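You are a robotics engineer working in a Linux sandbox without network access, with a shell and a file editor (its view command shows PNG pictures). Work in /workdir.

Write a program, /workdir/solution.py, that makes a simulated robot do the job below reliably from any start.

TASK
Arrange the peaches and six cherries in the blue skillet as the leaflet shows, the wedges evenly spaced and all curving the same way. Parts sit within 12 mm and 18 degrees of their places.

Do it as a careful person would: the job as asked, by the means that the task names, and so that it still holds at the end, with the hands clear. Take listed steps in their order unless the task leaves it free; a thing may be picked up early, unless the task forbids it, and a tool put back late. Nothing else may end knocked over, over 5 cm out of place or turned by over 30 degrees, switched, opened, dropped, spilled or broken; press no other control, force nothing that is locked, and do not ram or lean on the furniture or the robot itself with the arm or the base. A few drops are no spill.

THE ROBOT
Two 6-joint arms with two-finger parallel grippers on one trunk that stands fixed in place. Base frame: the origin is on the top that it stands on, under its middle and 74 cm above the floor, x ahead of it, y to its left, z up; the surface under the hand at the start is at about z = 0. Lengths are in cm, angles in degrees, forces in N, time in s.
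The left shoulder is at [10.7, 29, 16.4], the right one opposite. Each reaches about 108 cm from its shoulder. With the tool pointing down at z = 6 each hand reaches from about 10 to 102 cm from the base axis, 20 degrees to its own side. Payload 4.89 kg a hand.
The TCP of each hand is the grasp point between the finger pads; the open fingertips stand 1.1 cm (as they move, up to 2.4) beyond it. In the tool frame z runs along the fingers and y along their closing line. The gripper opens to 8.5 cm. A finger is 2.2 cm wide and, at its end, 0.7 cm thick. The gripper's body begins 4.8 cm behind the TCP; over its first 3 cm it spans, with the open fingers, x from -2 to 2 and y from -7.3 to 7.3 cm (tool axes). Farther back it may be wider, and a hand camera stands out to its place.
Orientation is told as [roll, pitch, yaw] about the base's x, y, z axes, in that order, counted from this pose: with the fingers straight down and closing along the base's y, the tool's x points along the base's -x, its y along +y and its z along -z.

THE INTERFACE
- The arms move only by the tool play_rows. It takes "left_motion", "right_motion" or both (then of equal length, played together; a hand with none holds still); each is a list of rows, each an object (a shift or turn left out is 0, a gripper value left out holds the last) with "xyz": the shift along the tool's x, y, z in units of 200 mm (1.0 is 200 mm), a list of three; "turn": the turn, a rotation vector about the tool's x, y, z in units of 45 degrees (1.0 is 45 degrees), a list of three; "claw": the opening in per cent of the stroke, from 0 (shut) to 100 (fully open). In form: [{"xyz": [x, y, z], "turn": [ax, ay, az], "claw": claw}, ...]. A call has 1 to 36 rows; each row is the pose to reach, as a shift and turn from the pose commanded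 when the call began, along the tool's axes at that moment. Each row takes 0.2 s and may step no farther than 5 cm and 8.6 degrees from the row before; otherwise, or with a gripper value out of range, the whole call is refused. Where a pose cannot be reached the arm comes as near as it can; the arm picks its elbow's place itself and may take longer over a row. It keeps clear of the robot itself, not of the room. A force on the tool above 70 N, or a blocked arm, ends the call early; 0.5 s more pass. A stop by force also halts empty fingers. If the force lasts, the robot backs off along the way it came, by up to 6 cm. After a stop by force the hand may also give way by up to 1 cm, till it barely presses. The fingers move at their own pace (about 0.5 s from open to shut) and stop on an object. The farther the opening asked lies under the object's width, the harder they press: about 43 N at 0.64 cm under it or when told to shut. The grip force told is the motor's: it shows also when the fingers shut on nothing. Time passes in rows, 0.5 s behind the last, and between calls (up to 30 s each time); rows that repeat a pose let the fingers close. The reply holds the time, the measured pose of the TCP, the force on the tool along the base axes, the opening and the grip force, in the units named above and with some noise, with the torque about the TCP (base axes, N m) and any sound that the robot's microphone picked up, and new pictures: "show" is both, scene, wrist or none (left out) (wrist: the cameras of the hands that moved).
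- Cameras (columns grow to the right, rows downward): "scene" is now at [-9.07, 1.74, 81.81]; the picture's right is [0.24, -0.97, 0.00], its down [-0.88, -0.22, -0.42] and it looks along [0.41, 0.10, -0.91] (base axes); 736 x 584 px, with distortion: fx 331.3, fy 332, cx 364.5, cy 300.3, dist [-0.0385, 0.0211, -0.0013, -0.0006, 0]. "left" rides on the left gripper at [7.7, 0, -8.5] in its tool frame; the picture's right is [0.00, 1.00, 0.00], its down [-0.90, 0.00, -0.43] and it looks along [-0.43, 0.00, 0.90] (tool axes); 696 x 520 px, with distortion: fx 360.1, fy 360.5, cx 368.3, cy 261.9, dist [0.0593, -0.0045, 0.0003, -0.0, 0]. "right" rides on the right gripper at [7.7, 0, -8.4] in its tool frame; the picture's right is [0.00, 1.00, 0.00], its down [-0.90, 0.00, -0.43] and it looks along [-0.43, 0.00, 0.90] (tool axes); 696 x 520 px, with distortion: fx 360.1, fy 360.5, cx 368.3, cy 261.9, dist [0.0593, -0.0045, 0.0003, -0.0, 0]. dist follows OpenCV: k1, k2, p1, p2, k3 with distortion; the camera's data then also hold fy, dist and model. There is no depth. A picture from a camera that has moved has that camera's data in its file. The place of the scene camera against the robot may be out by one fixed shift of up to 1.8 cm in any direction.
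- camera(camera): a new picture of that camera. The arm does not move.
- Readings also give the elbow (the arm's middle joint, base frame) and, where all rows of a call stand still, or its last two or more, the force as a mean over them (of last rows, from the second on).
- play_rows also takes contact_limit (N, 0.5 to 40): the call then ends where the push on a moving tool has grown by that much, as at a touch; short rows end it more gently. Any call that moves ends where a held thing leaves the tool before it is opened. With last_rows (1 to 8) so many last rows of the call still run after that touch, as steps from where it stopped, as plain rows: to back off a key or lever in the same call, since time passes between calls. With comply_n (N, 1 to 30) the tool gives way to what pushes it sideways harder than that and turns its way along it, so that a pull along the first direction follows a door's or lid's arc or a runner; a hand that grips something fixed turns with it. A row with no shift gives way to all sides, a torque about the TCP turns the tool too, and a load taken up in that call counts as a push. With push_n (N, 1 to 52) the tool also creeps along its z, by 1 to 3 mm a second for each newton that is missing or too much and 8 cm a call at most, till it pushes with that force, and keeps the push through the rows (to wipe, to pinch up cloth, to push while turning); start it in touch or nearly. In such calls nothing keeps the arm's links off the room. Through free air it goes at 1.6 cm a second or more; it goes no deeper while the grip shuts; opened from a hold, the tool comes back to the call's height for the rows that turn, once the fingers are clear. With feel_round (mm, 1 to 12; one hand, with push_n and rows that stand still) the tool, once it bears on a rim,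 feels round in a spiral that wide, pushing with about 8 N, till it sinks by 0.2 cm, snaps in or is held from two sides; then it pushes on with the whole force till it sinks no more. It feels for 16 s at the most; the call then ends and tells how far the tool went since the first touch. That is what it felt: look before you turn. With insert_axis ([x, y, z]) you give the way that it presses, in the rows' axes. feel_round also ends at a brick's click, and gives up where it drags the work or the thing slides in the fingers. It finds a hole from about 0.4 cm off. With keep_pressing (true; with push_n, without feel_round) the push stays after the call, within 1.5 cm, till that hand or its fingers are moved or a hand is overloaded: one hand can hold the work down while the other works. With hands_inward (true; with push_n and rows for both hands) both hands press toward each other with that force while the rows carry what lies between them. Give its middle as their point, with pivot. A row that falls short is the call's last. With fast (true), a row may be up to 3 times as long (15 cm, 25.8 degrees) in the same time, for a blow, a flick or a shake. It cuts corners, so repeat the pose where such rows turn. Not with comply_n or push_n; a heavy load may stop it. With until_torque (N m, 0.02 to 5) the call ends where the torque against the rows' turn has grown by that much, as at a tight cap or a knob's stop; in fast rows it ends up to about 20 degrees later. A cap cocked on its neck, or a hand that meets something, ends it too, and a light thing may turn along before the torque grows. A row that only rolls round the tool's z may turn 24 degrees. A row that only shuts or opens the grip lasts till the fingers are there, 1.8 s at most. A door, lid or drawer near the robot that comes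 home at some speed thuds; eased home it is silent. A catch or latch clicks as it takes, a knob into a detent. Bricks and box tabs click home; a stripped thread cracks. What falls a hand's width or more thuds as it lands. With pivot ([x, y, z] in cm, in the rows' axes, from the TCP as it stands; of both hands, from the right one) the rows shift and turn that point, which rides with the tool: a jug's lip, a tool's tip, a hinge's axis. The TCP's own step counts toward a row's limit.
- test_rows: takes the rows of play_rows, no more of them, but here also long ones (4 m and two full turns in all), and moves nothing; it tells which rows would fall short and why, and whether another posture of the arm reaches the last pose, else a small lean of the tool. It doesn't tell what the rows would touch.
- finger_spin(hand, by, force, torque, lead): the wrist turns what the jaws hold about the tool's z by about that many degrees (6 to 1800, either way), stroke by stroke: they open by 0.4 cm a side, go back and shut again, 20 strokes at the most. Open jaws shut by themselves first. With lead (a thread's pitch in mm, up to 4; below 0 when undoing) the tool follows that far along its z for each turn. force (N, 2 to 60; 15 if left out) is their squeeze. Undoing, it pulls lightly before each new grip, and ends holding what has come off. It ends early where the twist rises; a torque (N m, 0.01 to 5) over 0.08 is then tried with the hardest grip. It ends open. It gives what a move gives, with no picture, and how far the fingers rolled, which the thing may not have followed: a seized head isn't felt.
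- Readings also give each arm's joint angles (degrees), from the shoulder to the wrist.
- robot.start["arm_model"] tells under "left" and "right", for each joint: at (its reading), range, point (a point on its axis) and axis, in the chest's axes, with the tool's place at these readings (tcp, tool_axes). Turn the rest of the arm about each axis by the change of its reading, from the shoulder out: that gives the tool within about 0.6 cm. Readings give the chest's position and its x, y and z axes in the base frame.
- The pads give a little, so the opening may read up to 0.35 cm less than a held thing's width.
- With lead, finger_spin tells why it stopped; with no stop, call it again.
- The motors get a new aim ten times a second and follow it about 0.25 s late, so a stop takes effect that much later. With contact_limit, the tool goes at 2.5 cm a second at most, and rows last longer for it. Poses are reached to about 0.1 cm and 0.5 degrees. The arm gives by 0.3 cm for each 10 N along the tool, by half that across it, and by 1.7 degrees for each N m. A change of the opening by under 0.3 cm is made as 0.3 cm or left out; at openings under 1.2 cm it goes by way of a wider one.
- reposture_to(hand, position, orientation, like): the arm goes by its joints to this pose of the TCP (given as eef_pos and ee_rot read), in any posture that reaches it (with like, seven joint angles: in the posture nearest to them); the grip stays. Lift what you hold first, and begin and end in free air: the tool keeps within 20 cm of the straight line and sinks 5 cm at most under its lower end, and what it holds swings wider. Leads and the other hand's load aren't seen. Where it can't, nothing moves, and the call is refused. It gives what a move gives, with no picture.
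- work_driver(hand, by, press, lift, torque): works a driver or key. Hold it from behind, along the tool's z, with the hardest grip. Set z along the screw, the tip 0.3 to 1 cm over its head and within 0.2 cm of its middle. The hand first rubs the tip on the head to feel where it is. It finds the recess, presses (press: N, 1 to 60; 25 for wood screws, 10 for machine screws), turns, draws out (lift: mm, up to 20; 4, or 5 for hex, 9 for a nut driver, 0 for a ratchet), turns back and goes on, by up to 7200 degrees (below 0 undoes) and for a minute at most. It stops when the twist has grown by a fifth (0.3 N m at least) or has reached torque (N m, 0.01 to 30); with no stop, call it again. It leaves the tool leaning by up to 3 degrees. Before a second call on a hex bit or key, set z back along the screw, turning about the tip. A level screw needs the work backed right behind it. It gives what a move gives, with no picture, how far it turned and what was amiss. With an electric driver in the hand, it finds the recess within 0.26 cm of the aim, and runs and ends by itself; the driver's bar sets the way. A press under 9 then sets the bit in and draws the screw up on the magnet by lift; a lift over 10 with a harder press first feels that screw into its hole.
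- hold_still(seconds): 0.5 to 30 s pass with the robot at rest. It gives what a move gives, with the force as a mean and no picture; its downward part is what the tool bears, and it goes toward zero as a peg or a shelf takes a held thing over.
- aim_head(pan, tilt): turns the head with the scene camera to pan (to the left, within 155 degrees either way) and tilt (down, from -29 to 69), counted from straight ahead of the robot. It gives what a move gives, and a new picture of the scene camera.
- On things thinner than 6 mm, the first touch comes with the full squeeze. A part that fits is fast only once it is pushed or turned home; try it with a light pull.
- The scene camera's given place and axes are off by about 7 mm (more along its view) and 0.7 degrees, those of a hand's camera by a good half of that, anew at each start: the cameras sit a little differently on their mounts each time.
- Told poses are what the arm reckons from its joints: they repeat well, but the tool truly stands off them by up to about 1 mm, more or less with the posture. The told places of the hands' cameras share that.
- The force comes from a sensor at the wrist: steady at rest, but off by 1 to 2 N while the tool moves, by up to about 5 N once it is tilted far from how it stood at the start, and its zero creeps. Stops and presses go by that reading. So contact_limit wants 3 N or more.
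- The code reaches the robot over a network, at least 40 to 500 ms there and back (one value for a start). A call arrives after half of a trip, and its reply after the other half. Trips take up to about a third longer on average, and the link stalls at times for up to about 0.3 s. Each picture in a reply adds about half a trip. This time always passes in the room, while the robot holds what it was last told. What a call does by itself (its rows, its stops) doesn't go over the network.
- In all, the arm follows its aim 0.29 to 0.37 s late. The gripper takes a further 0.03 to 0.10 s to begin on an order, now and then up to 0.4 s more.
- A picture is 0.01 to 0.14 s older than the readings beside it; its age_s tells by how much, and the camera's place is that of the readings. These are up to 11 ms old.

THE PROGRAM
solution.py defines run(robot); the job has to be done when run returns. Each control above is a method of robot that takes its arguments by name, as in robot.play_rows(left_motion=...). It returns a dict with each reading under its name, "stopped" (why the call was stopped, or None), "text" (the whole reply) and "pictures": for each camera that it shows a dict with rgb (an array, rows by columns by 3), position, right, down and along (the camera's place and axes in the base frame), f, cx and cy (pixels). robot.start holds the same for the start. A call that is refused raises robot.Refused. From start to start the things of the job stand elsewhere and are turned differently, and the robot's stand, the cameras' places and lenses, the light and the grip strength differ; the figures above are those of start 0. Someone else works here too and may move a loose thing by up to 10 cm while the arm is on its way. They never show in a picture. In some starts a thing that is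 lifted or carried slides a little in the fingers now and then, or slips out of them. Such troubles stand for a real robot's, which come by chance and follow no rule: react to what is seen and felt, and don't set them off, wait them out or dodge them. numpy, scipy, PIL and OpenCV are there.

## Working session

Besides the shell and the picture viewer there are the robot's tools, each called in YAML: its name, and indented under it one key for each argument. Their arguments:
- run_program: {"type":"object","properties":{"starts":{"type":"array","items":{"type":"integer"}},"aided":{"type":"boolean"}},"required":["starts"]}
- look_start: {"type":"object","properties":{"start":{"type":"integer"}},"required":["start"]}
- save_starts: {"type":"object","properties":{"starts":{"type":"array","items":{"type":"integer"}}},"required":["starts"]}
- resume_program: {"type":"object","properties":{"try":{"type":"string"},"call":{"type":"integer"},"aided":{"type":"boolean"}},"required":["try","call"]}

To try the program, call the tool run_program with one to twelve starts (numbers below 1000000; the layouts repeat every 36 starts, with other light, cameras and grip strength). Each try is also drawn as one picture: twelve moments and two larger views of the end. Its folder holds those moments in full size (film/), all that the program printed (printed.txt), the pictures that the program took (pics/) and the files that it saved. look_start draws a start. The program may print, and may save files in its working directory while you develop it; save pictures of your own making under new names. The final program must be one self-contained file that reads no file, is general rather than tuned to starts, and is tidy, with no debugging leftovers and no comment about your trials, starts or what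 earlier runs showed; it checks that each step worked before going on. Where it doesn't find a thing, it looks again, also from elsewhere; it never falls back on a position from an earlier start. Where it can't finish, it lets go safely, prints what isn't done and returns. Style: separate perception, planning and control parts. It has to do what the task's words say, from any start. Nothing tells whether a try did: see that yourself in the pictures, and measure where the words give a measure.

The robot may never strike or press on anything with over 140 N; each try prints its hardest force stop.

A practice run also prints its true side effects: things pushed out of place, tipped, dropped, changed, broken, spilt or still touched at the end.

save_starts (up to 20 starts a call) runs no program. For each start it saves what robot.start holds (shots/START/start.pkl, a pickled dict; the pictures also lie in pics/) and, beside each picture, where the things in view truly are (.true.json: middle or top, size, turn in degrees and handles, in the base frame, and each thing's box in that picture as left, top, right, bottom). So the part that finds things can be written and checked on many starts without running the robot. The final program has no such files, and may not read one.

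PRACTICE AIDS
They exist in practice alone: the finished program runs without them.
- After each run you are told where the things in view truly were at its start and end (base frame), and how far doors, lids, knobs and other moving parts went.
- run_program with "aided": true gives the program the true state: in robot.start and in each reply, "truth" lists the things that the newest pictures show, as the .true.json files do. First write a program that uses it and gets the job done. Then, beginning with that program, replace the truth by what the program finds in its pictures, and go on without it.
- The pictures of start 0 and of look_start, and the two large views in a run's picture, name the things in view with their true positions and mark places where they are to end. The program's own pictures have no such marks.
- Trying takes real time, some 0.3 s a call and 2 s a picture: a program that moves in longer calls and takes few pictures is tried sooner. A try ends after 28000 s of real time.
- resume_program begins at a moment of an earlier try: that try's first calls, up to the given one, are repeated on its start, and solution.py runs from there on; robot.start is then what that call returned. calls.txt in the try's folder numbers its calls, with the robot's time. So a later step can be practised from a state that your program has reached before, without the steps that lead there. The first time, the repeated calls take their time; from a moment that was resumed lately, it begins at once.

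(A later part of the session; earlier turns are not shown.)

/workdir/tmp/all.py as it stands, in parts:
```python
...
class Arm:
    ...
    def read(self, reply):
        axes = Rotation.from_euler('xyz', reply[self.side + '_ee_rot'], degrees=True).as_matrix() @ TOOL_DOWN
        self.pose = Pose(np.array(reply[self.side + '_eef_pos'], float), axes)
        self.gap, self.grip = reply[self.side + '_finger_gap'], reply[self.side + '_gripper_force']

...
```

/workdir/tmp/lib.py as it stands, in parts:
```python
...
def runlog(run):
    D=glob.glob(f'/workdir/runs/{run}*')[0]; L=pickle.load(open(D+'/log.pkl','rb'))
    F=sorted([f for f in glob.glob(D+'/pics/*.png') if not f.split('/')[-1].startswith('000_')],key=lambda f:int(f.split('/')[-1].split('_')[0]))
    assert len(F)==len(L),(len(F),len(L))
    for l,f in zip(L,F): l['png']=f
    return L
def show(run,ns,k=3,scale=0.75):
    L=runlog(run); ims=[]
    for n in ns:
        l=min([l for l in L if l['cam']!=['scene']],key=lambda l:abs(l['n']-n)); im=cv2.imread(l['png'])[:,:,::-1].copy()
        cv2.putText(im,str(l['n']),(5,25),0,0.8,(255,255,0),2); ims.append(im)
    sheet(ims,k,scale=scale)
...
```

run_program:
  starts: [8,10,11,18,24,29,30,31,23]
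  aided: true

```text
start 8: the program ran to its end; ended at 643 s after 437 calls; force stops 0; side effects: none; picture: runs/054_start8/film.png
truly, at the start (base frame, cm): peach wedge middle [31.0, 54.3, 1.1], turned -1.0 degrees; peach wedge middle [31.0, 48.8, 1.1], turned 4.0 degrees; peach wedge middle [30.9, 43.3, 1.1], turned -7.0 degrees; peach wedge middle [30.8, 37.8, 1.1], turned 3.0 degrees; peach wedge middle [30.8, 32.3, 1.1], turned 1.0 degrees; peach wedge middle [40.2, 54.2, 1.1], turned -6.0 degrees; peach wedge middle [40.2, 48.7, 1.1], turned 5.0 degrees; peach wedge middle [40.1, 43.2, 1.1], turned -3.0 degrees; peach wedge middle [40.0, 37.7, 1.1], turned -3.0 degrees; peach wedge middle [40.0, 32.2, 1.1], turned 5.0 degrees; peach half middle [22.3, -9.6, 1.7], turned -108.0 degrees; candied cherry middle [18.2, -14.8, 1.3], turned -108.0 degrees; candied cherry middle [16.8, -19.0, 1.3], turned -58.0 degrees; candied cherry middle [15.5, -23.2, 1.3], turned -8.0 degrees; candied cherry middle [22.7, -16.3, 1.3], turned 42.0 degrees; candied cherry middle [21.4, -20.5, 1.3], turned 92.0 degrees
truly, at the end (base frame, cm): peach wedge middle [41.5, 10.7, 1.5], turned 30.0 degrees; peach wedge middle [38.2, 14.1, 1.5], turned 65.0 degrees; peach wedge middle [33.4, 14.7, 1.5], turned 102.0 degrees; peach wedge middle [27.3, 8.1, 1.5], turned 174.0 degrees; peach wedge middle [28.0, 3.4, 1.5], turned -150.0 degrees; peach wedge middle [40.3, 1.7, 1.5], turned -42.0 degrees; peach wedge middle [29.1, 12.5, 1.5], turned 138.0 degrees; peach wedge middle [31.5, 0.2, 1.5], turned -114.0 degrees; peach wedge middle [36.3, -0.6, 1.5], turned -77.0 degrees; peach wedge middle [42.4, 6.0, 1.5], turned -7.0 degrees; peach half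 middle [34.9, 7.2, 2.1], turned -110.0 degrees; candied cherry middle [29.9, 15.8, 1.7], turned -76.0 degrees; candied cherry middle [34.9, 7.1, 3.1], turned -60.0 degrees; candied cherry middle [33.9, -3.3, 1.7], turned -13.0 degrees; candied cherry middle [41.8, 14.6, 1.7], turned 6.0 degrees; candied cherry middle [44.3, 2.9, 1.7], turned 11.0 degrees
The fruit lies as the leaflet shows.
skillet [34.87  7.09] -42.3 real 962 cpu 12 drops 0

start 10: the program ran to its end; ended at 1031 s after 757 calls; force stops 0; side effects: none; picture: runs/054_start10/film.png
truly, at the start (base frame, cm): peach wedge middle [25.9, 41.8, 1.1], turned -15.0 degrees; peach wedge middle [24.4, 36.5, 1.1], turned -11.0 degrees; peach wedge middle [23.0, 31.2, 1.1], turned -21.0 degrees; peach wedge middle [21.6, 25.8, 1.1], turned -12.0 degrees; peach wedge middle [20.2, 20.5, 1.1], turned -14.0 degrees; peach wedge middle [34.8, 39.4, 1.1], turned -20.0 degrees; peach wedge middle [33.3, 34.1, 1.1], turned -9.0 degrees; peach wedge middle [31.9, 28.8, 1.1], turned -17.0 degrees; peach wedge middle [30.5, 23.5, 1.1], turned -18.0 degrees; peach wedge middle [29.1, 18.2, 1.1], turned -9.0 degrees; peach half middle [33.1, -29.4, 1.7], turned -72.0 degrees; candied cherry middle [32.7, -36.0, 1.3], turned -72.0 degrees; candied cherry middle [34.1, -40.2, 1.3], turned -22.0 degrees; candied cherry middle [35.5, -44.4, 1.3], turned 28.0 degrees; candied cherry middle [37.3, -34.5, 1.3], turned 78.0 degrees; candied cherry middle [38.7, -38.7, 1.3], turned 128.0 degrees
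truly, at the end (base frame, cm): peach wedge middle [28.1, -6.8, 1.5], turned -150.0 degrees; peach wedge middle [29.2, 2.2, 1.5], turned 138.0 degrees; peach wedge middle [33.4, 4.5, 1.5], turned 102.0 degrees; peach wedge middle [27.0, -2.0, 1.5], turned 174.0 degrees; peach wedge middle [38.2, 4.0, 1.5], turned 66.0 degrees; peach wedge middle [31.7, -10.1, 1.5], turned -114.0 degrees; peach wedge middle [41.9, 0.7, 1.5], turned 30.0 degrees; peach wedge middle [36.4, -10.7, 1.5], turned -78.0 degrees; peach wedge middle [40.7, -8.4, 1.5], turned -42.0 degrees; peach wedge middle [42.7, -4.1, 1.5], turned -7.0 degrees; peach half middle [35.0, -3.1, 2.1], turned -44.0 degrees; candied cherry middle [34.0, -13.4, 1.7], turned 6.0 degrees; candied cherry middle [24.7, -5.2, 1.7], turned -19.0 degrees; candied cherry middle [35.0, -3.1, 3.1], turned 122.0 degrees; candied cherry middle [44.1, -7.3, 1.7], turned 57.0 degrees; candied cherry middle [30.0, 5.6, 1.7], turned -130.0 degrees
Trouble: the peach wedge slipped out of the jaws.
Trouble: the peach wedge does not lie as it should.
Trouble: the peach wedge does not lie as it should.
Trouble: the peach wedge does not lie as it should.
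The fruit lies as the leaflet shows.
skillet [35.   -2.98] -42.1 real 1472 cpu 34 drops 0

start 11: the program ran to its end; ended at 1068 s after 726 calls; force stops 0; side effects: none; picture: runs/054_start11/film.png
truly, at the start (base frame, cm): peach wedge middle [24.4, 39.8, 1.1], turned -1.0 degrees; peach wedge middle [24.3, 34.3, 1.1], turned 3.0 degrees; peach wedge middle [24.2, 28.8, 1.1], turned -7.0 degrees; peach wedge middle [24.1, 23.3, 1.1], turned 2.0 degrees; peach wedge middle [24.0, 17.8, 1.1], turned 0.0 degrees; peach wedge middle [33.6, 39.7, 1.1], turned -6.0 degrees; peach wedge middle [33.5, 34.2, 1.1], turned 5.0 degrees; peach wedge middle [33.4, 28.7, 1.1], turned -3.0 degrees; peach wedge middle [33.3, 23.2, 1.1], turned -4.0 degrees; peach wedge middle [33.2, 17.7, 1.1], turned 5.0 degrees; peach half middle [26.6, -21.3, 1.7], turned -106.0 degrees; candied cherry middle [22.6, -26.5, 1.3], turned -106.0 degrees; candied cherry middle [21.4, -30.8, 1.3], turned -56.0 degrees; candied cherry middle [20.1, -35.0, 1.3], turned -6.0 degrees; candied cherry middle [27.2, -27.9, 1.3], turned 44.0 degrees; candied cherry middle [26.0, -32.1, 1.3], turned 94.0 degrees
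truly, at the end (base frame, cm): peach wedge middle [33.7, 4.7, 1.5], turned 102.0 degrees; peach wedge middle [29.4, 2.4, 1.5], turned 138.0 degrees; peach wedge middle [28.2, -6.7, 1.5], turned -150.0 degrees; peach wedge middle [27.4, -2.0, 1.5], turned 174.0 degrees; peach wedge middle [38.3, 4.1, 1.5], turned 66.0 degrees; peach wedge middle [41.9, 0.8, 1.5], turned 30.0 degrees; peach wedge middle [31.9, -10.1, 1.5], turned -113.0 degrees; peach wedge middle [36.6, -10.6, 1.5], turned -78.0 degrees; peach wedge middle [42.7, -4.0, 1.5], turned -6.0 degrees; peach wedge middle [40.7, -8.4, 1.5], turned -42.0 degrees; peach half middle [35.0, -3.0, 2.1], turned -92.0 degrees; candied cherry middle [30.1, 5.6, 1.7], turned -29.0 degrees; candied cherry middle [24.8, -5.4, 1.7], turned -45.0 degrees; candied cherry middle [34.1, -13.6, 1.7], turned 58.0 degrees; candied cherry middle [41.8, 4.3, 1.7], turned 75.0 degrees; candied cherry middle [44.2, -7.0, 1.7], turned 49.0 degrees
Trouble: the peach half does not lie as it should.
Trouble: the peach half does not lie as it should.
Trouble: the peach half does not lie as it should.
The fruit lies as the leaflet shows.
skillet [35.04 -3.  ] -42.1 real 1485 cpu 28 drops 0

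start 18: the program ran to its end; ended at 796 s after 614 calls; force stops 0; side effects: none; picture: runs/054_start18/film.png
truly, at the start (base frame, cm): peach wedge middle [26.8, 38.4, 1.1], turned -2.0 degrees; peach wedge middle [26.2, 32.9, 1.1], turned -13.0 degrees; peach wedge middle [25.5, 27.5, 1.1], turned -3.0 degrees; peach wedge middle [24.9, 22.0, 1.1], turned -5.0 degrees; peach wedge middle [36.6, 42.8, 1.1], turned -12.0 degrees; peach wedge middle [35.9, 37.3, 1.1], turned -1.0 degrees; peach wedge middle [35.3, 31.9, 1.1], turned -9.0 degrees; peach wedge middle [34.7, 26.4, 1.1], turned -9.0 degrees; peach wedge middle [34.0, 20.9, 1.1], turned -1.0 degrees; peach half middle [32.2, -23.4, 1.7], turned -89.0 degrees; candied cherry middle [29.9, -29.7, 1.3], turned -89.0 degrees; candied cherry middle [30.0, -34.1, 1.3], turned -39.0 degrees; candied cherry middle [30.1, -38.5, 1.3], turned 11.0 degrees; candied cherry middle [34.7, -29.6, 1.3], turned 61.0 degrees; candied cherry middle [34.8, -34.0, 1.3], turned 111.0 degrees; candied cherry middle [34.9, -38.4, 1.3], turned 161.0 degrees
truly, at the end (base frame, cm): peach wedge middle [22.8, -6.6, 1.5], turned -151.0 degrees; peach wedge middle [33.2, 4.1, 1.5], turned 65.0 degrees; peach wedge middle [21.8, -2.0, 1.5], turned 174.0 degrees; peach wedge middle [24.1, 2.4, 1.5], turned 138.0 degrees; peach wedge middle [28.4, 4.7, 1.5], turned 103.0 degrees; peach wedge middle [36.5, 0.8, 1.5], turned 30.0 degrees; peach wedge middle [37.4, -3.9, 1.5], turned -6.0 degrees; peach wedge middle [26.4, -9.9, 1.5], turned -114.0 degrees; peach wedge middle [31.3, -10.6, 1.5], turned -78.0 degrees; peach wedge middle [35.5, -8.3, 1.5], turned -42.0 degrees; peach half middle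 [29.9, -2.8, 2.1], turned -67.0 degrees; candied cherry middle [30.0, -2.8, 3.2], turned -53.0 degrees; candied cherry middle [19.8, -5.1, 1.7], turned -19.0 degrees; candied cherry middle [28.9, -13.2, 1.7], turned 53.0 degrees; candied cherry middle [36.7, 4.5, 1.7], turned 93.0 degrees; candied cherry middle [24.8, 5.8, 1.7], turned -136.0 degrees
The fruit lies as the leaflet shows.
skillet [29.82 -2.94] -42.1 real 1181 cpu 22 drops 0

start 24: the program ran to its end; ended at 2558 s after 2326 calls; force stops 0; side effects: none; picture: runs/054_start24/film.png
truly, at the start (base frame, cm): peach wedge middle [23.7, 35.8, 1.1], turned -2.0 degrees; peach wedge middle [23.5, 30.3, 1.1], turned 2.0 degrees; peach wedge middle [23.2, 24.8, 1.1], turned -8.0 degrees; peach wedge middle [23.0, 19.3, 1.1], turned 1.0 degrees; peach wedge middle [22.7, 13.8, 1.1], turned -1.0 degrees; peach wedge middle [32.9, 35.4, 1.1], turned -8.0 degrees; peach wedge middle [32.7, 29.9, 1.1], turned 3.0 degrees; peach wedge middle [32.4, 24.4, 1.1], turned -5.0 degrees; peach wedge middle [32.2, 18.9, 1.1], turned -5.0 degrees; peach wedge middle [31.9, 13.4, 1.1], turned 3.0 degrees; peach half middle [28.3, -29.9, 1.7], turned -58.0 degrees; candied cherry middle [29.6, -36.4, 1.3], turned -58.0 degrees; candied cherry middle [31.9, -40.2, 1.3], turned -8.0 degrees; candied cherry middle [34.2, -43.9, 1.3], turned 42.0 degrees; candied cherry middle [33.7, -33.9, 1.3], turned 92.0 degrees; candied cherry middle [36.0, -37.6, 1.3], turned 142.0 degrees
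truly, at the end (base frame, cm): peach wedge middle [24.3, -2.9, 1.5], turned 138.0 degrees; peach wedge middle [28.5, 6.9, 0.6], turned -176.0 degrees; peach wedge middle [22.2, -7.2, 1.5], turned 174.0 degrees; peach wedge middle [36.8, -4.5, 1.5], turned 30.0 degrees; peach wedge middle [23.4, -11.7, 1.5], turned -150.0 degrees; peach wedge middle [26.7, -15.0, 1.5], turned -114.0 degrees; peach wedge middle [31.6, -15.7, 1.5], turned -78.0 degrees; peach wedge middle [37.7, -9.1, 1.5], turned -6.0 degrees; peach wedge middle [35.6, -13.4, 1.5], turned -42.0 degrees; peach half middle [29.9, -8.0, 2.1], turned -32.0 degrees; candied cherry middle [29.6, -36.4, 1.3], turned -58.0 degrees; candied cherry middle [31.9, -40.2, 1.3], turned -8.0 degrees; candied cherry middle [34.2, -43.9, 1.3], turned 42.0 degrees; candied cherry middle [33.7, -33.9, 1.3], turned 92.0 degrees; candied cherry middle [36.0, -37.6, 1.3], turned 142.0 degrees; candied cherry middle [38.3, -41.3, 1.3], turned -168.0 degrees
Trouble: the peach wedge slipped out of the jaws.
Trouble: the peach wedge slipped out of the jaws.
Trouble: the jaws did not get the peach wedge.
Trouble: the peach wedge slipped out of the jaws.
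Trouble: the peach wedge slipped out of the jaws.
Trouble: the peach wedge does not lie as it should.
Trouble: the peach wedge does not lie as it should.
Trouble: the peach wedge does not lie as it should.
Trouble: a fingertip met something on its way down.
Trouble: the peach wedge does not lie as it should.
Not done: 2 of 10 places for a peach wedge are not filled; 6 of 6 places for a cherry are not filled.
TIME UP
skillet [29.81 -8.17] -41.8 real 3623 cpu 255 drops 0

start 29: the program ran to its end; ended at 1044 s after 756 calls; force stops 0; side effects: none; picture: runs/054_start29/film.png
truly, at the start (base frame, cm): peach wedge middle [24.8, 40.2, 1.1], turned -16.0 degrees; peach wedge middle [23.3, 34.9, 1.1], turned -11.0 degrees; peach wedge middle [21.8, 29.6, 1.1], turned -22.0 degrees; peach wedge middle [20.3, 24.3, 1.1], turned -12.0 degrees; peach wedge middle [18.8, 19.0, 1.1], turned -14.0 degrees; peach wedge middle [33.7, 37.7, 1.1], turned -21.0 degrees; peach wedge middle [32.2, 32.4, 1.1], turned -10.0 degrees; peach wedge middle [30.7, 27.1, 1.1], turned -18.0 degrees; peach wedge middle [29.2, 21.8, 1.1], turned -18.0 degrees; peach wedge middle [27.7, 16.5, 1.1], turned -10.0 degrees; peach half middle [23.5, -28.2, 1.7], turned -97.0 degrees; candied cherry middle [20.4, -34.1, 1.3], turned -97.0 degrees; candied cherry middle [19.9, -38.5, 1.3], turned -47.0 degrees; candied cherry middle [19.4, -42.8, 1.3], turned 3.0 degrees; candied cherry middle [25.2, -34.7, 1.3], turned 53.0 degrees; candied cherry middle [24.7, -39.0, 1.3], turned 103.0 degrees
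truly, at the end (base frame, cm): peach wedge middle [33.1, -1.0, 1.5], turned 66.0 degrees; peach wedge middle [28.3, -0.4, 1.5], turned 102.0 degrees; peach wedge middle [22.1, -7.1, 1.5], turned 174.0 degrees; peach wedge middle [24.2, -2.8, 1.5], turned 138.0 degrees; peach wedge middle [36.6, -4.4, 1.5], turned 30.0 degrees; peach wedge middle [23.0, -11.7, 1.5], turned -150.0 degrees; peach wedge middle [37.7, -9.0, 1.5], turned -6.0 degrees; peach wedge middle [26.8, -15.1, 1.5], turned -114.0 degrees; peach wedge middle [31.3, -15.7, 1.5], turned -78.0 degrees; peach wedge middle [35.6, -13.4, 1.5], turned -42.0 degrees; peach half middle [30.0, -7.9, 2.1], turned -80.0 degrees; candied cherry middle [30.0, -8.0, 3.1], turned -131.0 degrees; candied cherry middle [19.8, -10.2, 1.7], turned -16.0 degrees; candied cherry middle [29.0, -18.4, 1.7], turned 99.0 degrees; candied cherry middle [36.8, -0.4, 1.7], turned 70.0 degrees; candied cherry middle [24.8, 1.0, 1.7], turned 56.0 degrees
Trouble: the peach wedge slipped out of the jaws.
The fruit lies as the leaflet shows.
skillet [29.93 -8.  ] -41.9 real 1493 cpu 31 drops 0

start 30: the program ran to its end; ended at 1990 s after 1793 calls; force stops 0; side effects: none; picture: runs/054_start30/film.png
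truly, at the start (base frame, cm): peach wedge middle [23.8, 30.7, 1.1], turned 7.0 degrees; peach wedge middle [25.0, 25.4, 1.1], turned 17.0 degrees; peach wedge middle [26.3, 20.0, 1.1], turned 15.0 degrees; peach wedge middle [30.2, 43.6, 1.1], turned 8.0 degrees; peach wedge middle [31.4, 38.2, 1.1], turned 19.0 degrees; peach wedge middle [32.7, 32.9, 1.1], turned 11.0 degrees; peach wedge middle [34.0, 27.5, 1.1], turned 11.0 degrees; peach wedge middle [35.2, 22.2, 1.1], turned 19.0 degrees; peach half middle [27.3, -24.6, 1.7], turned -110.0 degrees; candied cherry middle [22.9, -29.6, 1.3], turned -110.0 degrees; candied cherry middle [21.4, -33.7, 1.3], turned -60.0 degrees; candied cherry middle [20.0, -37.9, 1.3], turned -10.0 degrees; candied cherry middle [27.4, -31.2, 1.3], turned 40.0 degrees; candied cherry middle [26.0, -35.4, 1.3], turned 90.0 degrees; candied cherry middle [24.5, -39.5, 1.3], turned 140.0 degrees; blue skillet middle [39.2, -6.9, 3.0], turned -42.0 degrees
truly, at the end (base frame, cm): peach wedge middle [33.4, 4.5, 1.5], turned 102.0 degrees; peach wedge middle [27.2, -2.1, 1.5], turned 174.0 degrees; peach wedge middle [38.2, 4.0, 1.5], turned 66.0 degrees; peach wedge middle [28.2, -6.8, 1.5], turned -149.0 degrees; peach wedge middle [29.1, 2.4, 1.5], turned 138.0 degrees; peach wedge middle [42.4, -4.0, 1.5], turned -6.0 degrees; peach wedge middle [41.6, 0.6, 1.5], turned 30.0 degrees; peach wedge middle [31.8, -10.0, 1.5], turned -113.0 degrees; peach wedge middle [40.4, -8.2, 1.5], turned -42.0 degrees; peach wedge middle [36.4, -10.6, 1.5], turned -77.0 degrees; peach half middle [34.9, -2.8, 2.1], turned -95.0 degrees; candied cherry middle [29.7, 5.8, 1.7], turned -34.0 degrees; candied cherry middle [24.9, -5.3,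 1.7], turned -56.0 degrees; candied cherry middle [33.9, -13.3, 1.7], turned 67.0 degrees; candied cherry middle [41.8, 4.5, 1.7], turned 53.0 degrees; candied cherry middle [44.4, -7.1, 1.7], turned 35.0 degrees
Trouble: the peach wedge slipped out of the jaws.
Trouble: the peach wedge slipped out of the jaws.
Trouble: the peach wedge slipped out of the jaws.
Trouble: the peach wedge slipped out of the jaws.
Trouble: the peach wedge does not lie as it should.
Trouble: a fingertip met something on its way down.
Trouble: a fingertip met something on its way down.
Trouble: a fingertip met something on its way down.
Trouble: a fingertip met something on its way down.
Trouble: a fingertip met something on its way down.
Trouble: a fingertip met something on its way down.
Trouble: a fingertip met something on its way down.
Trouble: a fingertip met something on its way down.
The fruit lies as the leaflet shows.
skillet [34.92 -2.93] -42.2 real 2767 cpu 122 drops 0

start 31: the program ran to its end; ended at 805 s after 489 calls; force stops 0; side effects: none; picture: runs/054_start31/film.png
truly, at the start (base frame, cm): peach wedge middle [29.0, 49.5, 1.1], turned 10.0 degrees; peach wedge middle [30.0, 44.1, 1.1], turned 15.0 degrees; peach wedge middle [31.0, 38.7, 1.1], turned 4.0 degrees; peach wedge middle [31.9, 33.3, 1.1], turned 14.0 degrees; peach wedge middle [32.9, 27.9, 1.1], turned 12.0 degrees; peach wedge middle [38.1, 51.2, 1.1], turned 5.0 degrees; peach wedge middle [39.0, 45.8, 1.1], turned 16.0 degrees; peach wedge middle [40.0, 40.4, 1.1], turned 8.0 degrees; peach wedge middle [41.0, 34.9, 1.1], turned 8.0 degrees; peach wedge middle [42.0, 29.5, 1.1], turned 16.0 degrees; peach half middle [23.4, -15.2, 1.7], turned -110.0 degrees; candied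 cherry middle [19.0, -20.2, 1.3], turned -110.0 degrees; candied cherry middle [17.5, -24.3, 1.3], turned -60.0 degrees; candied cherry middle [16.0, -28.4, 1.3], turned -10.0 degrees; candied cherry middle [23.6, -21.8, 1.3], turned 40.0 degrees; candied cherry middle [22.0, -26.0, 1.3], turned 90.0 degrees
truly, at the end (base frame, cm): peach wedge middle [28.1, 3.4, 1.5], turned -150.0 degrees; peach wedge middle [38.2, 14.3, 1.5], turned 66.0 degrees; peach wedge middle [41.8, 10.9, 1.5], turned 31.0 degrees; peach wedge middle [33.5, 14.6, 1.5], turned 102.0 degrees; peach wedge middle [27.4, 8.0, 1.5], turned 175.0 degrees; peach wedge middle [36.3, -0.4, 1.5], turned -78.0 degrees; peach wedge middle [31.5, 0.2, 1.5], turned -114.0 degrees; peach wedge middle [29.5, 12.4, 1.5], turned 142.0 degrees; peach wedge middle [42.5, 6.0, 1.5], turned -5.0 degrees; peach wedge middle [40.5, 1.8, 1.5], turned -42.0 degrees; peach half middle [34.9, 7.2, 2.1], turned -105.0 degrees; candied cherry middle [29.9, 15.9, 1.7], turned -40.0 degrees; candied cherry middle [34.9, 7.3, 3.1], turned -62.0 degrees; candied cherry middle [34.0, -3.3, 1.7], turned 46.0 degrees; candied cherry middle [41.8, 14.6, 1.7], turned 47.0 degrees; candied cherry middle [44.2, 3.1, 1.7], turned 42.0 degrees
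The fruit lies as the leaflet shows.
skillet [34.94  7.13] -42.0 real 1185 cpu 15 drops 0

start 23: the program ran to its end; ended at 944 s after 740 calls; force stops 0; side effects: none; picture: runs/054_start23/film.png
truly, at the start (base frame, cm): peach wedge middle [28.4, 53.6, 1.1], turned -15.0 degrees; peach wedge middle [27.0, 48.3, 1.1], turned -11.0 degrees; peach wedge middle [25.6, 43.0, 1.1], turned -21.0 degrees; peach wedge middle [24.1, 37.7, 1.1], turned -12.0 degrees; peach wedge middle [22.7, 32.3, 1.1], turned -14.0 degrees; peach wedge middle [37.3, 51.2, 1.1], turned -20.0 degrees; peach wedge middle [35.9, 45.9, 1.1], turned -9.0 degrees; peach wedge middle [34.4, 40.6, 1.1], turned -17.0 degrees; peach wedge middle [33.0, 35.3, 1.1], turned -18.0 degrees; peach wedge middle [31.6, 30.0, 1.1], turned -9.0 degrees; peach half middle [17.1, -8.9, 1.7], turned -64.0 degrees; candied cherry middle [17.6, -15.5, 1.3], turned -64.0 degrees; candied cherry middle [19.6, -19.5, 1.3], turned -14.0 degrees; candied cherry middle [21.5, -23.5, 1.3], turned 36.0 degrees; candied cherry middle [22.0, -13.5, 1.3], turned 86.0 degrees; candied cherry middle [23.9, -17.4, 1.3], turned 136.0 degrees
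truly, at the end (base frame, cm): peach wedge middle [41.9, 10.7, 1.5], turned 31.0 degrees; peach wedge middle [28.1, 3.2, 1.5], turned -150.0 degrees; peach wedge middle [38.3, 14.1, 1.5], turned 66.0 degrees; peach wedge middle [27.2, 8.0, 1.5], turned 174.0 degrees; peach wedge middle [33.6, 14.6, 1.5], turned 102.0 degrees; peach wedge middle [40.7, 1.7, 1.5], turned -41.0 degrees; peach wedge middle [42.6, 6.0, 1.5], turned -5.0 degrees; peach wedge middle [29.2, 12.3, 1.5], turned 138.0 degrees; peach wedge middle [31.5, -0.1, 1.5], turned -114.0 degrees; peach wedge middle [36.2, -0.6, 1.5], turned -78.0 degrees; peach half middle [34.8, 7.2, 2.1], turned -75.0 degrees; candied cherry middle [44.4, 2.7, 1.7], turned -141.0 degrees; candied cherry middle [24.7, 4.9, 1.7], turned -45.0 degrees; candied cherry middle [33.7, -3.3, 1.7], turned 10.0 degrees; candied cherry middle [42.0, 14.4, 1.7], turned 65.0 degrees; candied cherry middle [30.0, 15.8, 1.7], turned -166.0 degrees
Trouble: the peach wedge slipped out of the jaws.
Trouble: there is no room for the peach wedge.
The fruit lies as the leaflet shows.
skillet [34.82  7.09] -41.9 real 1414 cpu 30 drops 0
```

```bash
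cd /workdir; ls src tmp | head -5; python3 tmp/ts.py 054_start24 | cut -c1-200
```

```text
src:
10_geometry.py
20_things.py
30_pictures.py
35_fruit.py
2 survey
69 deliver r 0 0
100 deliver l 1 0
119 deliver l 1 1
140 deliver l 1 9
159 deliver l 1 8
178 deliver l 1 7
188 L w[23.3 24.6 0.5]/-9 swivel[[22.9 24.8 0.9] tilt 18 gap 2.7 len 0.3 -> w[23.3 24.6 0.5]/-39] => w[23.1 24.8 0.5]/-36 err 0.1 1 tilt 25 z 1.1
222 deliver l 1 2
224 TROUBLE the peach wedge slipped out of the jaws
278 deliver l 1 2
280 TROUBLE the peach wedge slipped out of the jaws
301 L w[22.8 13.6 0.5]/0 swivel[[22.4 13.8 1.2] tilt 18 gap 2.4 len 0.6 -> w[22.8 13.6 0.5]/-30] => w[22.6 13.5 0.5]/-10 err 0.0 -0 tilt 25 z 1.1 !
326 L w[22.6 13.5 0.5]/-10 swivel[[22.2 13.6 0.9] tilt 18 gap 2.7 len 0.3 -> w[22.6 13.5 0.5]/-35] => w[22.4 13.6 0.5]/-35 err 0.0 -1 tilt 25 z 1.1
358 TROUBLE the jaws did not get the peach wedge
390 deliver l 1 2
400 L w[20.5 17.1 0.5]/-0 swivel[[20.1 17.3 1.2] tilt 18 gap 2.4 len 0.7 -> w[20.5 17.1 0.5]/-40] => w[20.6 16.9 0.5]/-38 err 0.1 0 tilt 25 z 1.1
436 deliver l 1 6
446 L w[23.8 35.6 0.5]/-4 swivel[[23.4 35.8 0.9] tilt 18 gap 2.7 len 0.3 -> w[23.8 35.6 0.5]/-29] => w[23.5 35.8 0.5]/-26 err 0.1 0 tilt 25 z 1.1
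474 L w[23.5 35.8 0.5]/-26 swivel[[23.2 36.2 1.2] tilt 18 gap 2.4 len 0.6 -> w[23.5 35.8 0.5]/-56] => w[23.4 36.0 0.5]/-50 err 0.0 -0 tilt 25 z 1.1
511 L w[23.4 36.0 0.5]/-50 fork[[20.8 37.8 1.9] tilt 35 gap 1.4 len 1.0 -> w[24.2 35.4 0.5]/-50] => w[23.3 35.8 0.5]/-50 err 0.1 0 tilt 25 z 1.1
544 L w[23.3 35.8 0.5]/-50 fork[[20.7 37.6 1.9] tilt 35 gap 1.4 len 1.0 -> w[24.2 35.3 0.5]/-50] => w[23.2 35.8 0.5]/-49 err 0.0 0 tilt 25 z 1.1
591 L w[23.2 35.8 0.5]/-49 fork[[21.0 37.2 1.9] tilt 35 gap 1.4 len 1.0 -> w[24.1 35.3 0.5]/-49] => w[23.1 35.6 0.5]/-49 err 0.0 -1 tilt 25 z 1.1
640 L w[23.4 30.1 0.5]/2 swivel[[23.0 30.2 1.2] tilt 18 gap 2.4 len 0.6 -> w[23.4 30.1 0.5]/-28] => w[23.2 30.2 0.5]/-23 err 0.1 0 tilt 25 z 1.1
687 L w[23.2 30.2 0.5]/-23 swivel[[22.9 30.6 1.3] tilt 18 gap 2.2 len 1.0 -> w[23.2 30.2 0.5]/-63] => w[23.2 30.7 0.5]/-61 err 0.0 -0 tilt 25 z 1.1
723 deliver l 1 3
743 deliver l 1 5
745 TROUBLE the peach wedge slipped out of the jaws
801 deliver l 1 5
829 make_room L w[33.2 5.1 0.]/4 w[28.1 -0.4]/102
832 park L w[33.1 -1.2]/67
875 deliver l 1 3
889 make_room L w[33.2 5.1 0.]/4 w[28.1 -0.4]/102
892 park L w[33.2 -0.9]/66
935 deliver l 1 3
949 make_room L w[33.2 5.1 0.]/4 w[28.1 -0.4]/102
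952 park L w[33.1 -0.9]/65
995 deliver l 1 3
1009 make_room L w[33.2 5.1 0.]/4 w[28.1 -0.4]/102
1012 park L w[33.3 -0.8]/65
1055 deliver l 1 3
1069 make_room L w[33.2 5.1 0.]/4 w[28.1 -0.4]/102
1072 park L w[33.1 -0.9]/66
1115 deliver l 1 3
1129 make_room L w[33.2 5.1 0.]/4 w[28.1 -0.4]/102
1132 park L w[33.1 -0.9]/65
1175 deliver l 1 3
1189 make_room L w[33.2 5.1 0.]/4 w[28.1 -0.4]/102
1192 park L w[33.1 -0.8]/65
1235 deliver l 1 3
1249 make_room L w[33.2 5.1 0.]/4 w[28.1 -0.4]/102
1252 park L w[33.0 -1.0]/66
1295 deliver l 1 3
1309 make_room L w[33.2 5.1 0.]/4 w[28.1 -0.4]/102
1312 park L w[33.1 -0.9]/66
1355 deliver l 1 3
1369 make_room L w[33.2 5.1 0.]/4 w[28.1 -0.4]/102
1372 park L w[33.2 -0.9]/66
1415 deliver l 1 3
1429 make_room L w[33.2 5.1 0.]/4 w[28.1 -0.4]/102
1432 park L w[33.1 -0.9]/66
1475 deliver l 1 3
1477 TROUBLE the peach wedge slipped out of the jaws
1500 TROUBLE the peach wedge does not lie as it should
1556 L w[36.7 -4.3]/31 r0 p0 rake[[36.4 -3.8 1.0] tilt 0 gap 3.6 len 2.0 -> w[35.7 -2.5]/31] => w[35.8 -2.8]/31 err 0.0 1 tilt 25 z 1.5
1587 deliver l 1 2
1614 make_room L w[33.9 8.1 0.]/106 r5 p-18 w[32.9 -0.9]/66
1617 make_room R w[33.9 8.1 0.]/106 r5 p-18 w[32.9 -0.9]/66
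1624 L w[33.9 8.1 0.]/106 r5 p-18 blade[[36.4 8.8 0.4] tilt 0 gap 0.0 len 6.0 -> w[28.2 6.5 0.]/106] => w[33. 7.4 0.]/134 r-20 p-12 err 0.1 -1 tilt 17 z 1.2 !
1647 L w[33. 7.4 0.]/134 r-20 p-12 blade[[34.8 9.3 0.4] tilt 0 gap 0.0 len 2.0 -> w[31.5 6.1 0.]/134] => w[32.6 7.2 0.]/154 err 0.2 5 tilt 12 z 1.1 !
1674 make_room L w[32.6 7.2 0.]/154 w[32.9 -0.9]/66
1677 make_room R w[32.6 7.2 0.]/154 w[32.9 -0.9]/66
1684 L w[32.6 7.2 0.]/154 blade[[29.0 9.0 0.4] tilt 0 gap 0.0 len 8.0 -> w[39.8 3.6 0.]/154] => nothing new
1687 TROUBLE the peach wedge does not lie as it should
1720 L w[32.4 7.3 0.]/149 r-30 p-6 blade[[33.8 9.5 0.4] tilt 0 gap 0.0 len 2.0 -> w[31.4 5.6 0.]/149] => w[32.4 7.4 0.]/164 r-30 p-3 err 0.0 2 tilt 7 z 1.0 !
1743 L w[32.4 7.4 0.]/164 r-30 p-3 fork[[35.7 7.4 0.4] tilt 0 gap 1.4 len 2.0 -> w[30.4 7.4 0.]/164] => w[30.9 7.6 0.]/163 r-30 p-3 err 0.0 0 tilt 7 z 1.0 !
1768 L w[30.9 7.6 0.]/163 r-30 p-3 blade[[31.7 10.1 0.4] tilt 0 gap 0.0 len 2.0 -> w[30.3 5.7 0.]/163] => w[30.8 7.5 0.]/166 err 0.0 1 tilt 25 z 0.6 !
1795 make_room L w[30.8 7.5 0.]/166 w[32.9 -0.9]/66
1798 make_room R w[30.8 7.5 0.]/166 w[32.9 -0.9]/66
1805 L w[30.8 7.5 0.]/166 blade[[27.4 8.3 0.8] tilt 0 gap 0.0 len 5.0 -> w[35.7 6.3 0.]/166] => w[31.6 7.5 0.]/169 err 0.1 0 tilt 25 z 0.6 !
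1833 make_room L w[31.6 7.5 0.]/169 w[32.9 -0.9]/66
1836 make_room R w[31.6 7.5 0.]/169 w[32.9 -0.9]/66
1843 L w[31.6 7.5 0.]/169 blade[[29.7 10.3 0.4] tilt 0 gap 0.0 len 2.0 -> w[32.7 5.9 0.]/169] => w[31.6 7.5 0.]/170 err 0.1 2 tilt 25 z 0.6 !
1867 L w[31.6 7.5 0.]/170 fork[[35.0 7.9 0.8] tilt 18 gap 1.4 len 1.0 -> w[30.7 7.4 0.]/170] => w[31.6 7.5 0.]/170 err 0.0 2 tilt 25 z 0.6 !
1896 make_room L w[31.6 7.5 0.]/170 w[32.9 -0.9]/66
1899 make_room R w[31.6 7.5 0.]/170 w[32.9 -0.9]/66
1906 L w[31.6 7.5 0.]/170 blade[[29.7 10.3 0.4] tilt 0 gap 0.0 len 2.0 -> w[32.7 5.9 0.]/170] => w[31.5 7.6 0.]/167 err 0.1 -1 tilt 25 z 0.6 !
1934 make_room L w[31.5 7.6 0.]/167 w[32.9 -0.9]/66
1937 make_room R w[31.5 7.6 0.]/167 w[32.9 -0.9]/66
1944 L w[31.5 7.6 0.]/167 blade[[27.6 6.7 0.5] tilt 18 gap 0.0 len 2.0 -> w[33.4 8.0 0.]/167] => w[32.7 7.7 0.]/171 err 0.1 0 tilt 25 z 0.6 !
1972 make_room L w[32.7 7.7 0.]/171 w[32.9 -0.9]/66
1975 make_room R w[32.7 7.7 0.]/171 w[32.9 -0.9]/66
1982 L w[32.7 7.7 0.]/171 blade[[29.1 6.7 0.5] tilt 18 gap 0.0 len 1.0 -> w[33.6 8.0 0.]/171] => nothing new !
1986 TROUBLE a fingertip met something on its way down
2011 make_room L w[33.0 7.5 0.]/176 w[32.9 -0.9]/66
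2014 make_room R w[33.0 7.5 0.]/176 w[32.9 -0.9]/66
2021 L w[33.0 7.5 0.]/176 blade[[37.1 7.2 0.5] tilt 18 gap 0.0 len 4.0 -> w[29.0 7.7 0.]/176] => w[30.1 7.4 0.]/175 err 0.0 1 tilt 25 z 0.6 !
2049 make_room L w[30.1 7.4 0.]/175 w[32.9 -0.9]/66
2052 make_room R w[30.1 7.4 0.]/175 w[32.9 -0.9]/66
2059 L w[30.1 7.4 0.]/175 blade[[30.3 8.8 0.8] tilt 0 gap 0.0 len 1.0 -> w[30.0 6.4 0.]/175] => w[30.1 7.4 0.]/174 err 0.0 -0 tilt 25 z 0.6 !
2087 make_room L w[30.1 7.4 0.]/174 w[32.9 -0.9]/66
2090 make_room R w[30.1 7.4 0.]/174 w[32.9 -0.9]/66
2097 L w[30.1 7.4 0.]/174 blade[[25.7 7.9 0.5] tilt 18 gap 0.0 len 3.0 -> w[33.1 7.1 0.]/174] => w[30.7 7.2 0.]/175 err 0.1 -0 tilt 25 z 0.6 !
2121 L w[30.7 7.2 0.]/175 blade[[30.8 8.6 1.2] tilt 18 gap 0.0 len 1.0 -> w[30.6 6.2 0.]/175] => w[30.7 7.2 0.]/176 err 0.0 0 tilt 25 z 0.6 !
2145 L w[30.7 7.2 0.]/176 blade[[30.8 8.5 1.2] tilt 18 gap 0.0 len 1.0 -> w[30.6 6.2 0.]/176] => w[30.6 7.1 0.]/178 err 0.0 0 tilt 25 z 0.6 !
2173 make_room L w[30.6 7.1 0.]/178 w[32.9 -0.9]/66
2176 make_room R w[30.6 7.1 0.]/178 w[32.9 -0.9]/66
2183 L w[30.6 7.1 0.]/178 blade[[34.6 7.0 0.5] tilt 18 gap 0.0 len 3.0 -> w[27.6 7.2 0.]/178] => w[28.4 6.8 0.]/-176 err 0.0 -0 tilt 25 z 0.6 !
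2207 L w[28.4 6.8 0.]/-176 fork[[28.2 8.7 1.3] tilt 18 gap 1.4 len 1.0 -> w[28.4 5.8 0.]/-176] => nothing new !
2236 make_room L w[30.8 5.5]/154 w[32.9 -0.9]/66
2239 make_room R w[30.8 5.5]/154 w[32.9 -0.9]/66
2246 L w[30.8 5.5]/154 blade[[29.1 8.4 1.3] tilt 18 gap 0.0 len 1.0 -> w[30.8 5.6 0.]/172] => nothing new
2249 TROUBLE the peach wedge does not lie as it should
2270 L w[28.5 6.6 0.]/-176 fork[[25.4 7.3 0.8] tilt 18 gap 1.4 len 2.0 -> w[30.5 6.2 0.]/-176] => w[28.3 6.8 0.]/-176 err 0.1 -0 tilt 25 z 0.6 !
2297 L w[28.3 6.8 0.]/-176 fork[[28.2 8.7 1.3] tilt 18 gap 1.4 len 1.0 -> w[28.4 5.8 0.]/-176] => nothing new !
```

```bash
cd /workdir; python3 - <<'EOF'
exec(open('tmp/lib.py').read())
show('054_start24',[812,816,820,1640,1790,2265],k=3,scale=0.75)
L=runlog('054_start24'); w=L[-1]['world']; print(w['centre'],w['handle'],*w['trays'],sep='\n')
EOF
for s in 30 10 11 23; do echo == $s; python3 tmp/ts.py 054_start$s | grep -v "swivel.*=> w.*tilt 25 z 1.1$" | cut -c1-200; done
```

```text
[29.81 -8.17  0.  ]
-41.80588843410712
[[ 32.62 -48.42   0.  ]
 [ 20.62 -29.13   0.  ]
 [ 31.1  -22.6    0.  ]
 [ 43.1  -41.9    0.  ]]
[[37.63  9.12  0.  ]
 [16.77  9.97  0.  ]
 [17.98 39.73  0.  ]
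 [38.85 38.88  0.  ]]
== 30
2 survey
68 search peach half
85 deliver r 0 0
116 deliver l 1 0
135 deliver l 1 1
179 deliver l 1 9
181 TROUBLE the peach wedge slipped out of the jaws
214 L w[36.8 -9.9]/-60 rake[[36.6 -10.0 1.7] tilt 18 gap 3.6 len 2.0 -> w[35.1 -10.9]/-60] => w[35.0 -10.8]/-56 err 0.0 -0 tilt 25 z 1.5
248 deliver l 1 9
292 deliver l 1 8
336 deliver l 1 2
338 TROUBLE the peach wedge slipped out of the jaws
380 deliver l 1 2
424 deliver l 1 7
426 TROUBLE the peach wedge slipped out of the jaws
506 deliver l 1 7
568 L w[21.2 41.5 0.5]/14 fork[[20.6 43.8 1.8] tilt 35 gap 1.4 len 1.0 -> w[21.4 40.5 0.5]/14] => nothing new
589 TROUBLE the peach wedge slipped out of the jaws
658 deliver l 1 3
668 L w[22.5 36.1 0.5]/18 fork[[19.7 34.2 1.2] tilt 18 gap 1.4 len 8.0 -> w[29.2 40.5 0.5]/18] => nothing new !
695 L w[23.2 36.3 0.5]/20 fork[[20.5 34.3 1.2] tilt 18 gap 1.4 len 8.0 -> w[29.7 40.9 0.5]/20] => nothing new !
723 L w[24.3 36.7 0.5]/20 fork[[21.6 34.7 1.2] tilt 18 gap 1.4 len 8.0 -> w[30.7 41.5 0.5]/20] => nothing new !
751 L w[25.2 37.1 0.5]/22 swivel[[24.8 37.1 1.2] tilt 18 gap 2.4 len 0.6 -> w[25.2 37.1 0.5]/-8] => w[25. 37.4 0.5]/-4 err 0.1 -1 tilt 25 z 1.1 !
804 L w[24.7 37.8 0.5]/-40 fork[[21.7 39.2 1.6] tilt 35 gap 1.4 len 3.0 -> w[27.5 36.6 0.5]/-40] => w[25.1 37.4 0.5]/-38 err 0.0 1 tilt 25 z 1.1 !
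905 make_room L w[25.1 37.4 0.5]/-38 w[33.3 4.6]/102
910 make_room R w[25.1 37.4 0.5]/-38 w[33.3 4.6]/102
937 L w[21.2 40.5 0.5]/8 blade[[18.7 38.5 1.3] tilt 35 gap 0.0 len 2.0 -> w[21.3 40.1 0.5]/-29] => nothing new
947 L w[25.1 37.4 0.5]/-38 blade[[23.8 35.8 1.3] tilt 18 gap 0.0 len 4.0 -> w[27.6 40.6 0.5]/-38] => w[26.3 38.7 0.5]/-43 err 0.0 1 tilt 25 z 1.1 !
983 deliver l 1 6
993 L w[21.3 40.1 0.5]/-29 fork[[17.7 40.9 1.3] tilt 35 gap 1.4 len 5.0 -> w[26.2 39.0 0.5]/-29] => nothing new
997 TROUBLE the peach wedge does not lie as it should
1041 L w[21.2 42.1 0.5]/-11 fork[[20.9 40.2 1.8] tilt 18 gap 1.4 len 1.0 -> w[21.4 43.0 0.5]/-11] => w[22.0 42.7 0.5]/-11 err 0.0 1 tilt 25 z 1.1
1053 L w[21.4 43.0 0.5]/-11 fork[[18. 42.7 1.6] tilt 35 gap 1.4 len 5.0 -> w[26.4 43.5 0.5]/-11] => w[22.0 42.7 0.5]/-11 err 0.0 1 tilt 25 z 1.1 !
1080 L w[22.0 42.7 0.5]/-11 fork[[18.3 42.4 1.3] tilt 35 gap 1.4 len 5.0 -> w[27.0 43.2 0.5]/-11] => w[23.3 42.6 0.5]/-11 err 0.0 0 tilt 25 z 1.1 !
1106 L w[23.3 42.6 0.5]/-11 fork[[20.2 42.3 1.6] tilt 35 gap 1.4 len 7.0 -> w[30.3 43.2 0.5]/-11] => nothing new !
1162 L w[23.5 42.8 0.5]/-27 fork[[20.9 43.3 1.9] tilt 35 gap 1.4 len 3.0 -> w[26.5 42.2 0.5]/-27] => w[23.8 42.6 0.5]/-26 err 0.0 -0 tilt 25 z 1.1 !
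1198 L w[23.8 42.6 0.5]/-26 fork[[20.6 43.1 1.6] tilt 35 gap 1.4 len 2.0 -> w[25.8 42.2 0.5]/-26] => w[24.4 42.1 0.5]/-24 err 0.0 1 tilt 25 z 1.1 !
1234 L w[24.4 42.1 0.5]/-24 fork[[20.8 42.6 1.3] tilt 35 gap 1.4 len 2.0 -> w[26.4 41.9 0.5]/-24] => w[26.1 41.6 0.5]/-27 err 0.0 0 tilt 25 z 1.1
1268 deliver l 1 4
1290 turn_over L w[25.3 11.8 0.]/74 r-75 p-18 g0.1
1295 TROUBLE a fingertip met something on its way down
1326 turn_over L w[25.4 11.9 0.]/74 r-85 p-12 g0.4
1331 TROUBLE a fingertip met something on its way down
1362 turn_over L w[25.3 11.8 0.]/76 r-85 p-12 g0.2
1367 TROUBLE a fingertip met something on its way down
1398 turn_over L w[25.3 11.8 0.]/75 r-85 p-12 g0.2
1403 TROUBLE a fingertip met something on its way down
1434 turn_over L w[25.3 11.7 0.]/75 r-85 p-9 g0.2
1439 TROUBLE a fingertip met something on its way down
1470 turn_over L w[25.3 11.9 0.]/75 r-80 p-12 g0.1
1475 TROUBLE a fingertip met something on its way down
1506 turn_over L w[25.4 11.9 0.]/75 r-85 p-12 g0.1
1511 TROUBLE a fingertip met something on its way down
1542 turn_over L w[25.4 11.8 0.]/74 r-85 p-12 g0.1
1547 TROUBLE a fingertip met something on its way down
1579 L w[25.3 11.9 0.]/74 r-80 p-12 swivel[[25.0 11.6 0.7] tilt 18 gap 2.4 len 0.5 -> w[25.3 11.9 0.]/54 r-80 p-12] => w[25.2 11.7 0.]/46 r-85 p-12 err 0.0 -0 tilt 60 z 1.2
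1602 turn_over L w[25.2 11.7 0.]/46 r-85 p-12 g4.5 => w[26.6 22.5 0.5]/-63 err 0.1 1 tilt 25 z 1.1
1645 deliver l 1 5
1675 deliver r 2 2
1695 deliver r 2 3
1715 deliver r 2 1
1735 deliver r 2 0
1755 deliver r 2 4
1773 deliver r 2 5
== 10
2 survey
69 deliver r 0 0
100 deliver l 1 1
121 deliver l 1 0
142 deliver l 1 9
161 deliver l 1 8
180 deliver l 1 2
226 deliver l 1 7
228 TROUBLE the peach wedge slipped out of the jaws
261 L w[25.9 28.4 0.5]/-117 blade[[24.0 29.4 1.3] tilt 18 gap 0.0 len 3.0 -> w[28.6 27.0 0.5]/-117] => nothing new
264 TROUBLE the peach wedge does not lie as it should
285 L w[25.9 28.5 0.5]/-117 blade[[24.0 29.4 1.3] tilt 18 gap 0.0 len 3.0 -> w[28.5 27.1 0.5]/-117] => nothing new
288 TROUBLE the peach wedge does not lie as it should
322 L w[25.9 28.3 0.5]/-119 r0 p0 fork[[23.4 25.9 1.9] tilt 35 gap 1.4 len 6.0 -> w[30.1 32.6 0.5]/-119] => nothing new !
348 L w[26. 29.6 0.5]/-115 fork[[24.2 30.4 1.7] tilt 18 gap 1.4 len 3.0 -> w[28.7 28.3 0.5]/-115] => w[27.8 28.7 0.5]/-115 err 0.1 0 tilt 24 z 1.1 !
385 deliver l 1 7
395 L w[23.0 31.1 0.5]/-22 swivel[[22.6 31.3 0.9] tilt 18 gap 2.7 len 0.3 -> w[23.0 31.1 0.5]/-52] => nothing new
398 TROUBLE the peach wedge does not lie as it should
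465 deliver l 1 3
565 deliver l 1 6
584 deliver l 1 4
605 deliver l 1 5
637 deliver r 2 2
657 deliver r 2 3
677 deliver r 2 1
697 deliver r 2 0
717 deliver r 2 4
737 deliver r 2 5
== 11
2 survey
65 TROUBLE the peach half does not lie as it should
105 R half[26.6 -21.2 0.5]/0 r0 p0 blade[[24.6 -17.7 1.2] tilt 18 gap 0.0 len 2.0 -> half[27.6 -23. 0.5]/0] => half[27.8 -22.9 0.5]/0 err 0.1 0 tilt 0 z 1.7
133 deliver r 0 0
140 TROUBLE the peach half does not lie as it should
173 deliver l 1 0
192 deliver l 1 1
213 deliver l 1 9
234 deliver l 1 8
253 deliver l 1 2
299 deliver l 1 7
343 deliver l 1 3
389 deliver l 1 6
435 L w[24.2 39.8 0.5]/-30 fork[[20.8 40.6 1.6] tilt 35 gap 1.4 len 3.0 -> w[27.1 39.1 0.5]/-30] => w[24.9 39.1 0.5]/-26 err 0.1 0 tilt 25 z 1.1 !
527 deliver l 1 4
574 deliver l 1 5
606 deliver r 2 2
626 deliver r 2 3
648 deliver r 2 1
668 deliver r 2 0
688 deliver r 2 4
706 deliver r 2 5
== 23
2 survey
69 deliver r 0 0
100 deliver l 1 0
119 deliver l 1 1
138 deliver l 1 5
159 deliver l 1 9
161 TROUBLE the peach wedge slipped out of the jaws
205 deliver l 1 9
226 deliver l 1 5
239 TROUBLE there is no room for the peach wedge
276 deliver l 1 8
297 deliver l 1 2
318 deliver l 1 7
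337 deliver l 1 3
517 make_room L w[24.0 38.2 0.5]/-47 w[33.2 14.6]/102
524 make_room R w[24.0 38.2 0.5]/-47 w[33.2 14.6]/102
569 deliver l 1 6
588 deliver l 1 4
620 deliver r 2 2
640 deliver r 2 3
660 deliver r 2 1
680 deliver r 2 0
700 deliver r 2 4
720 deliver r 2 5
```

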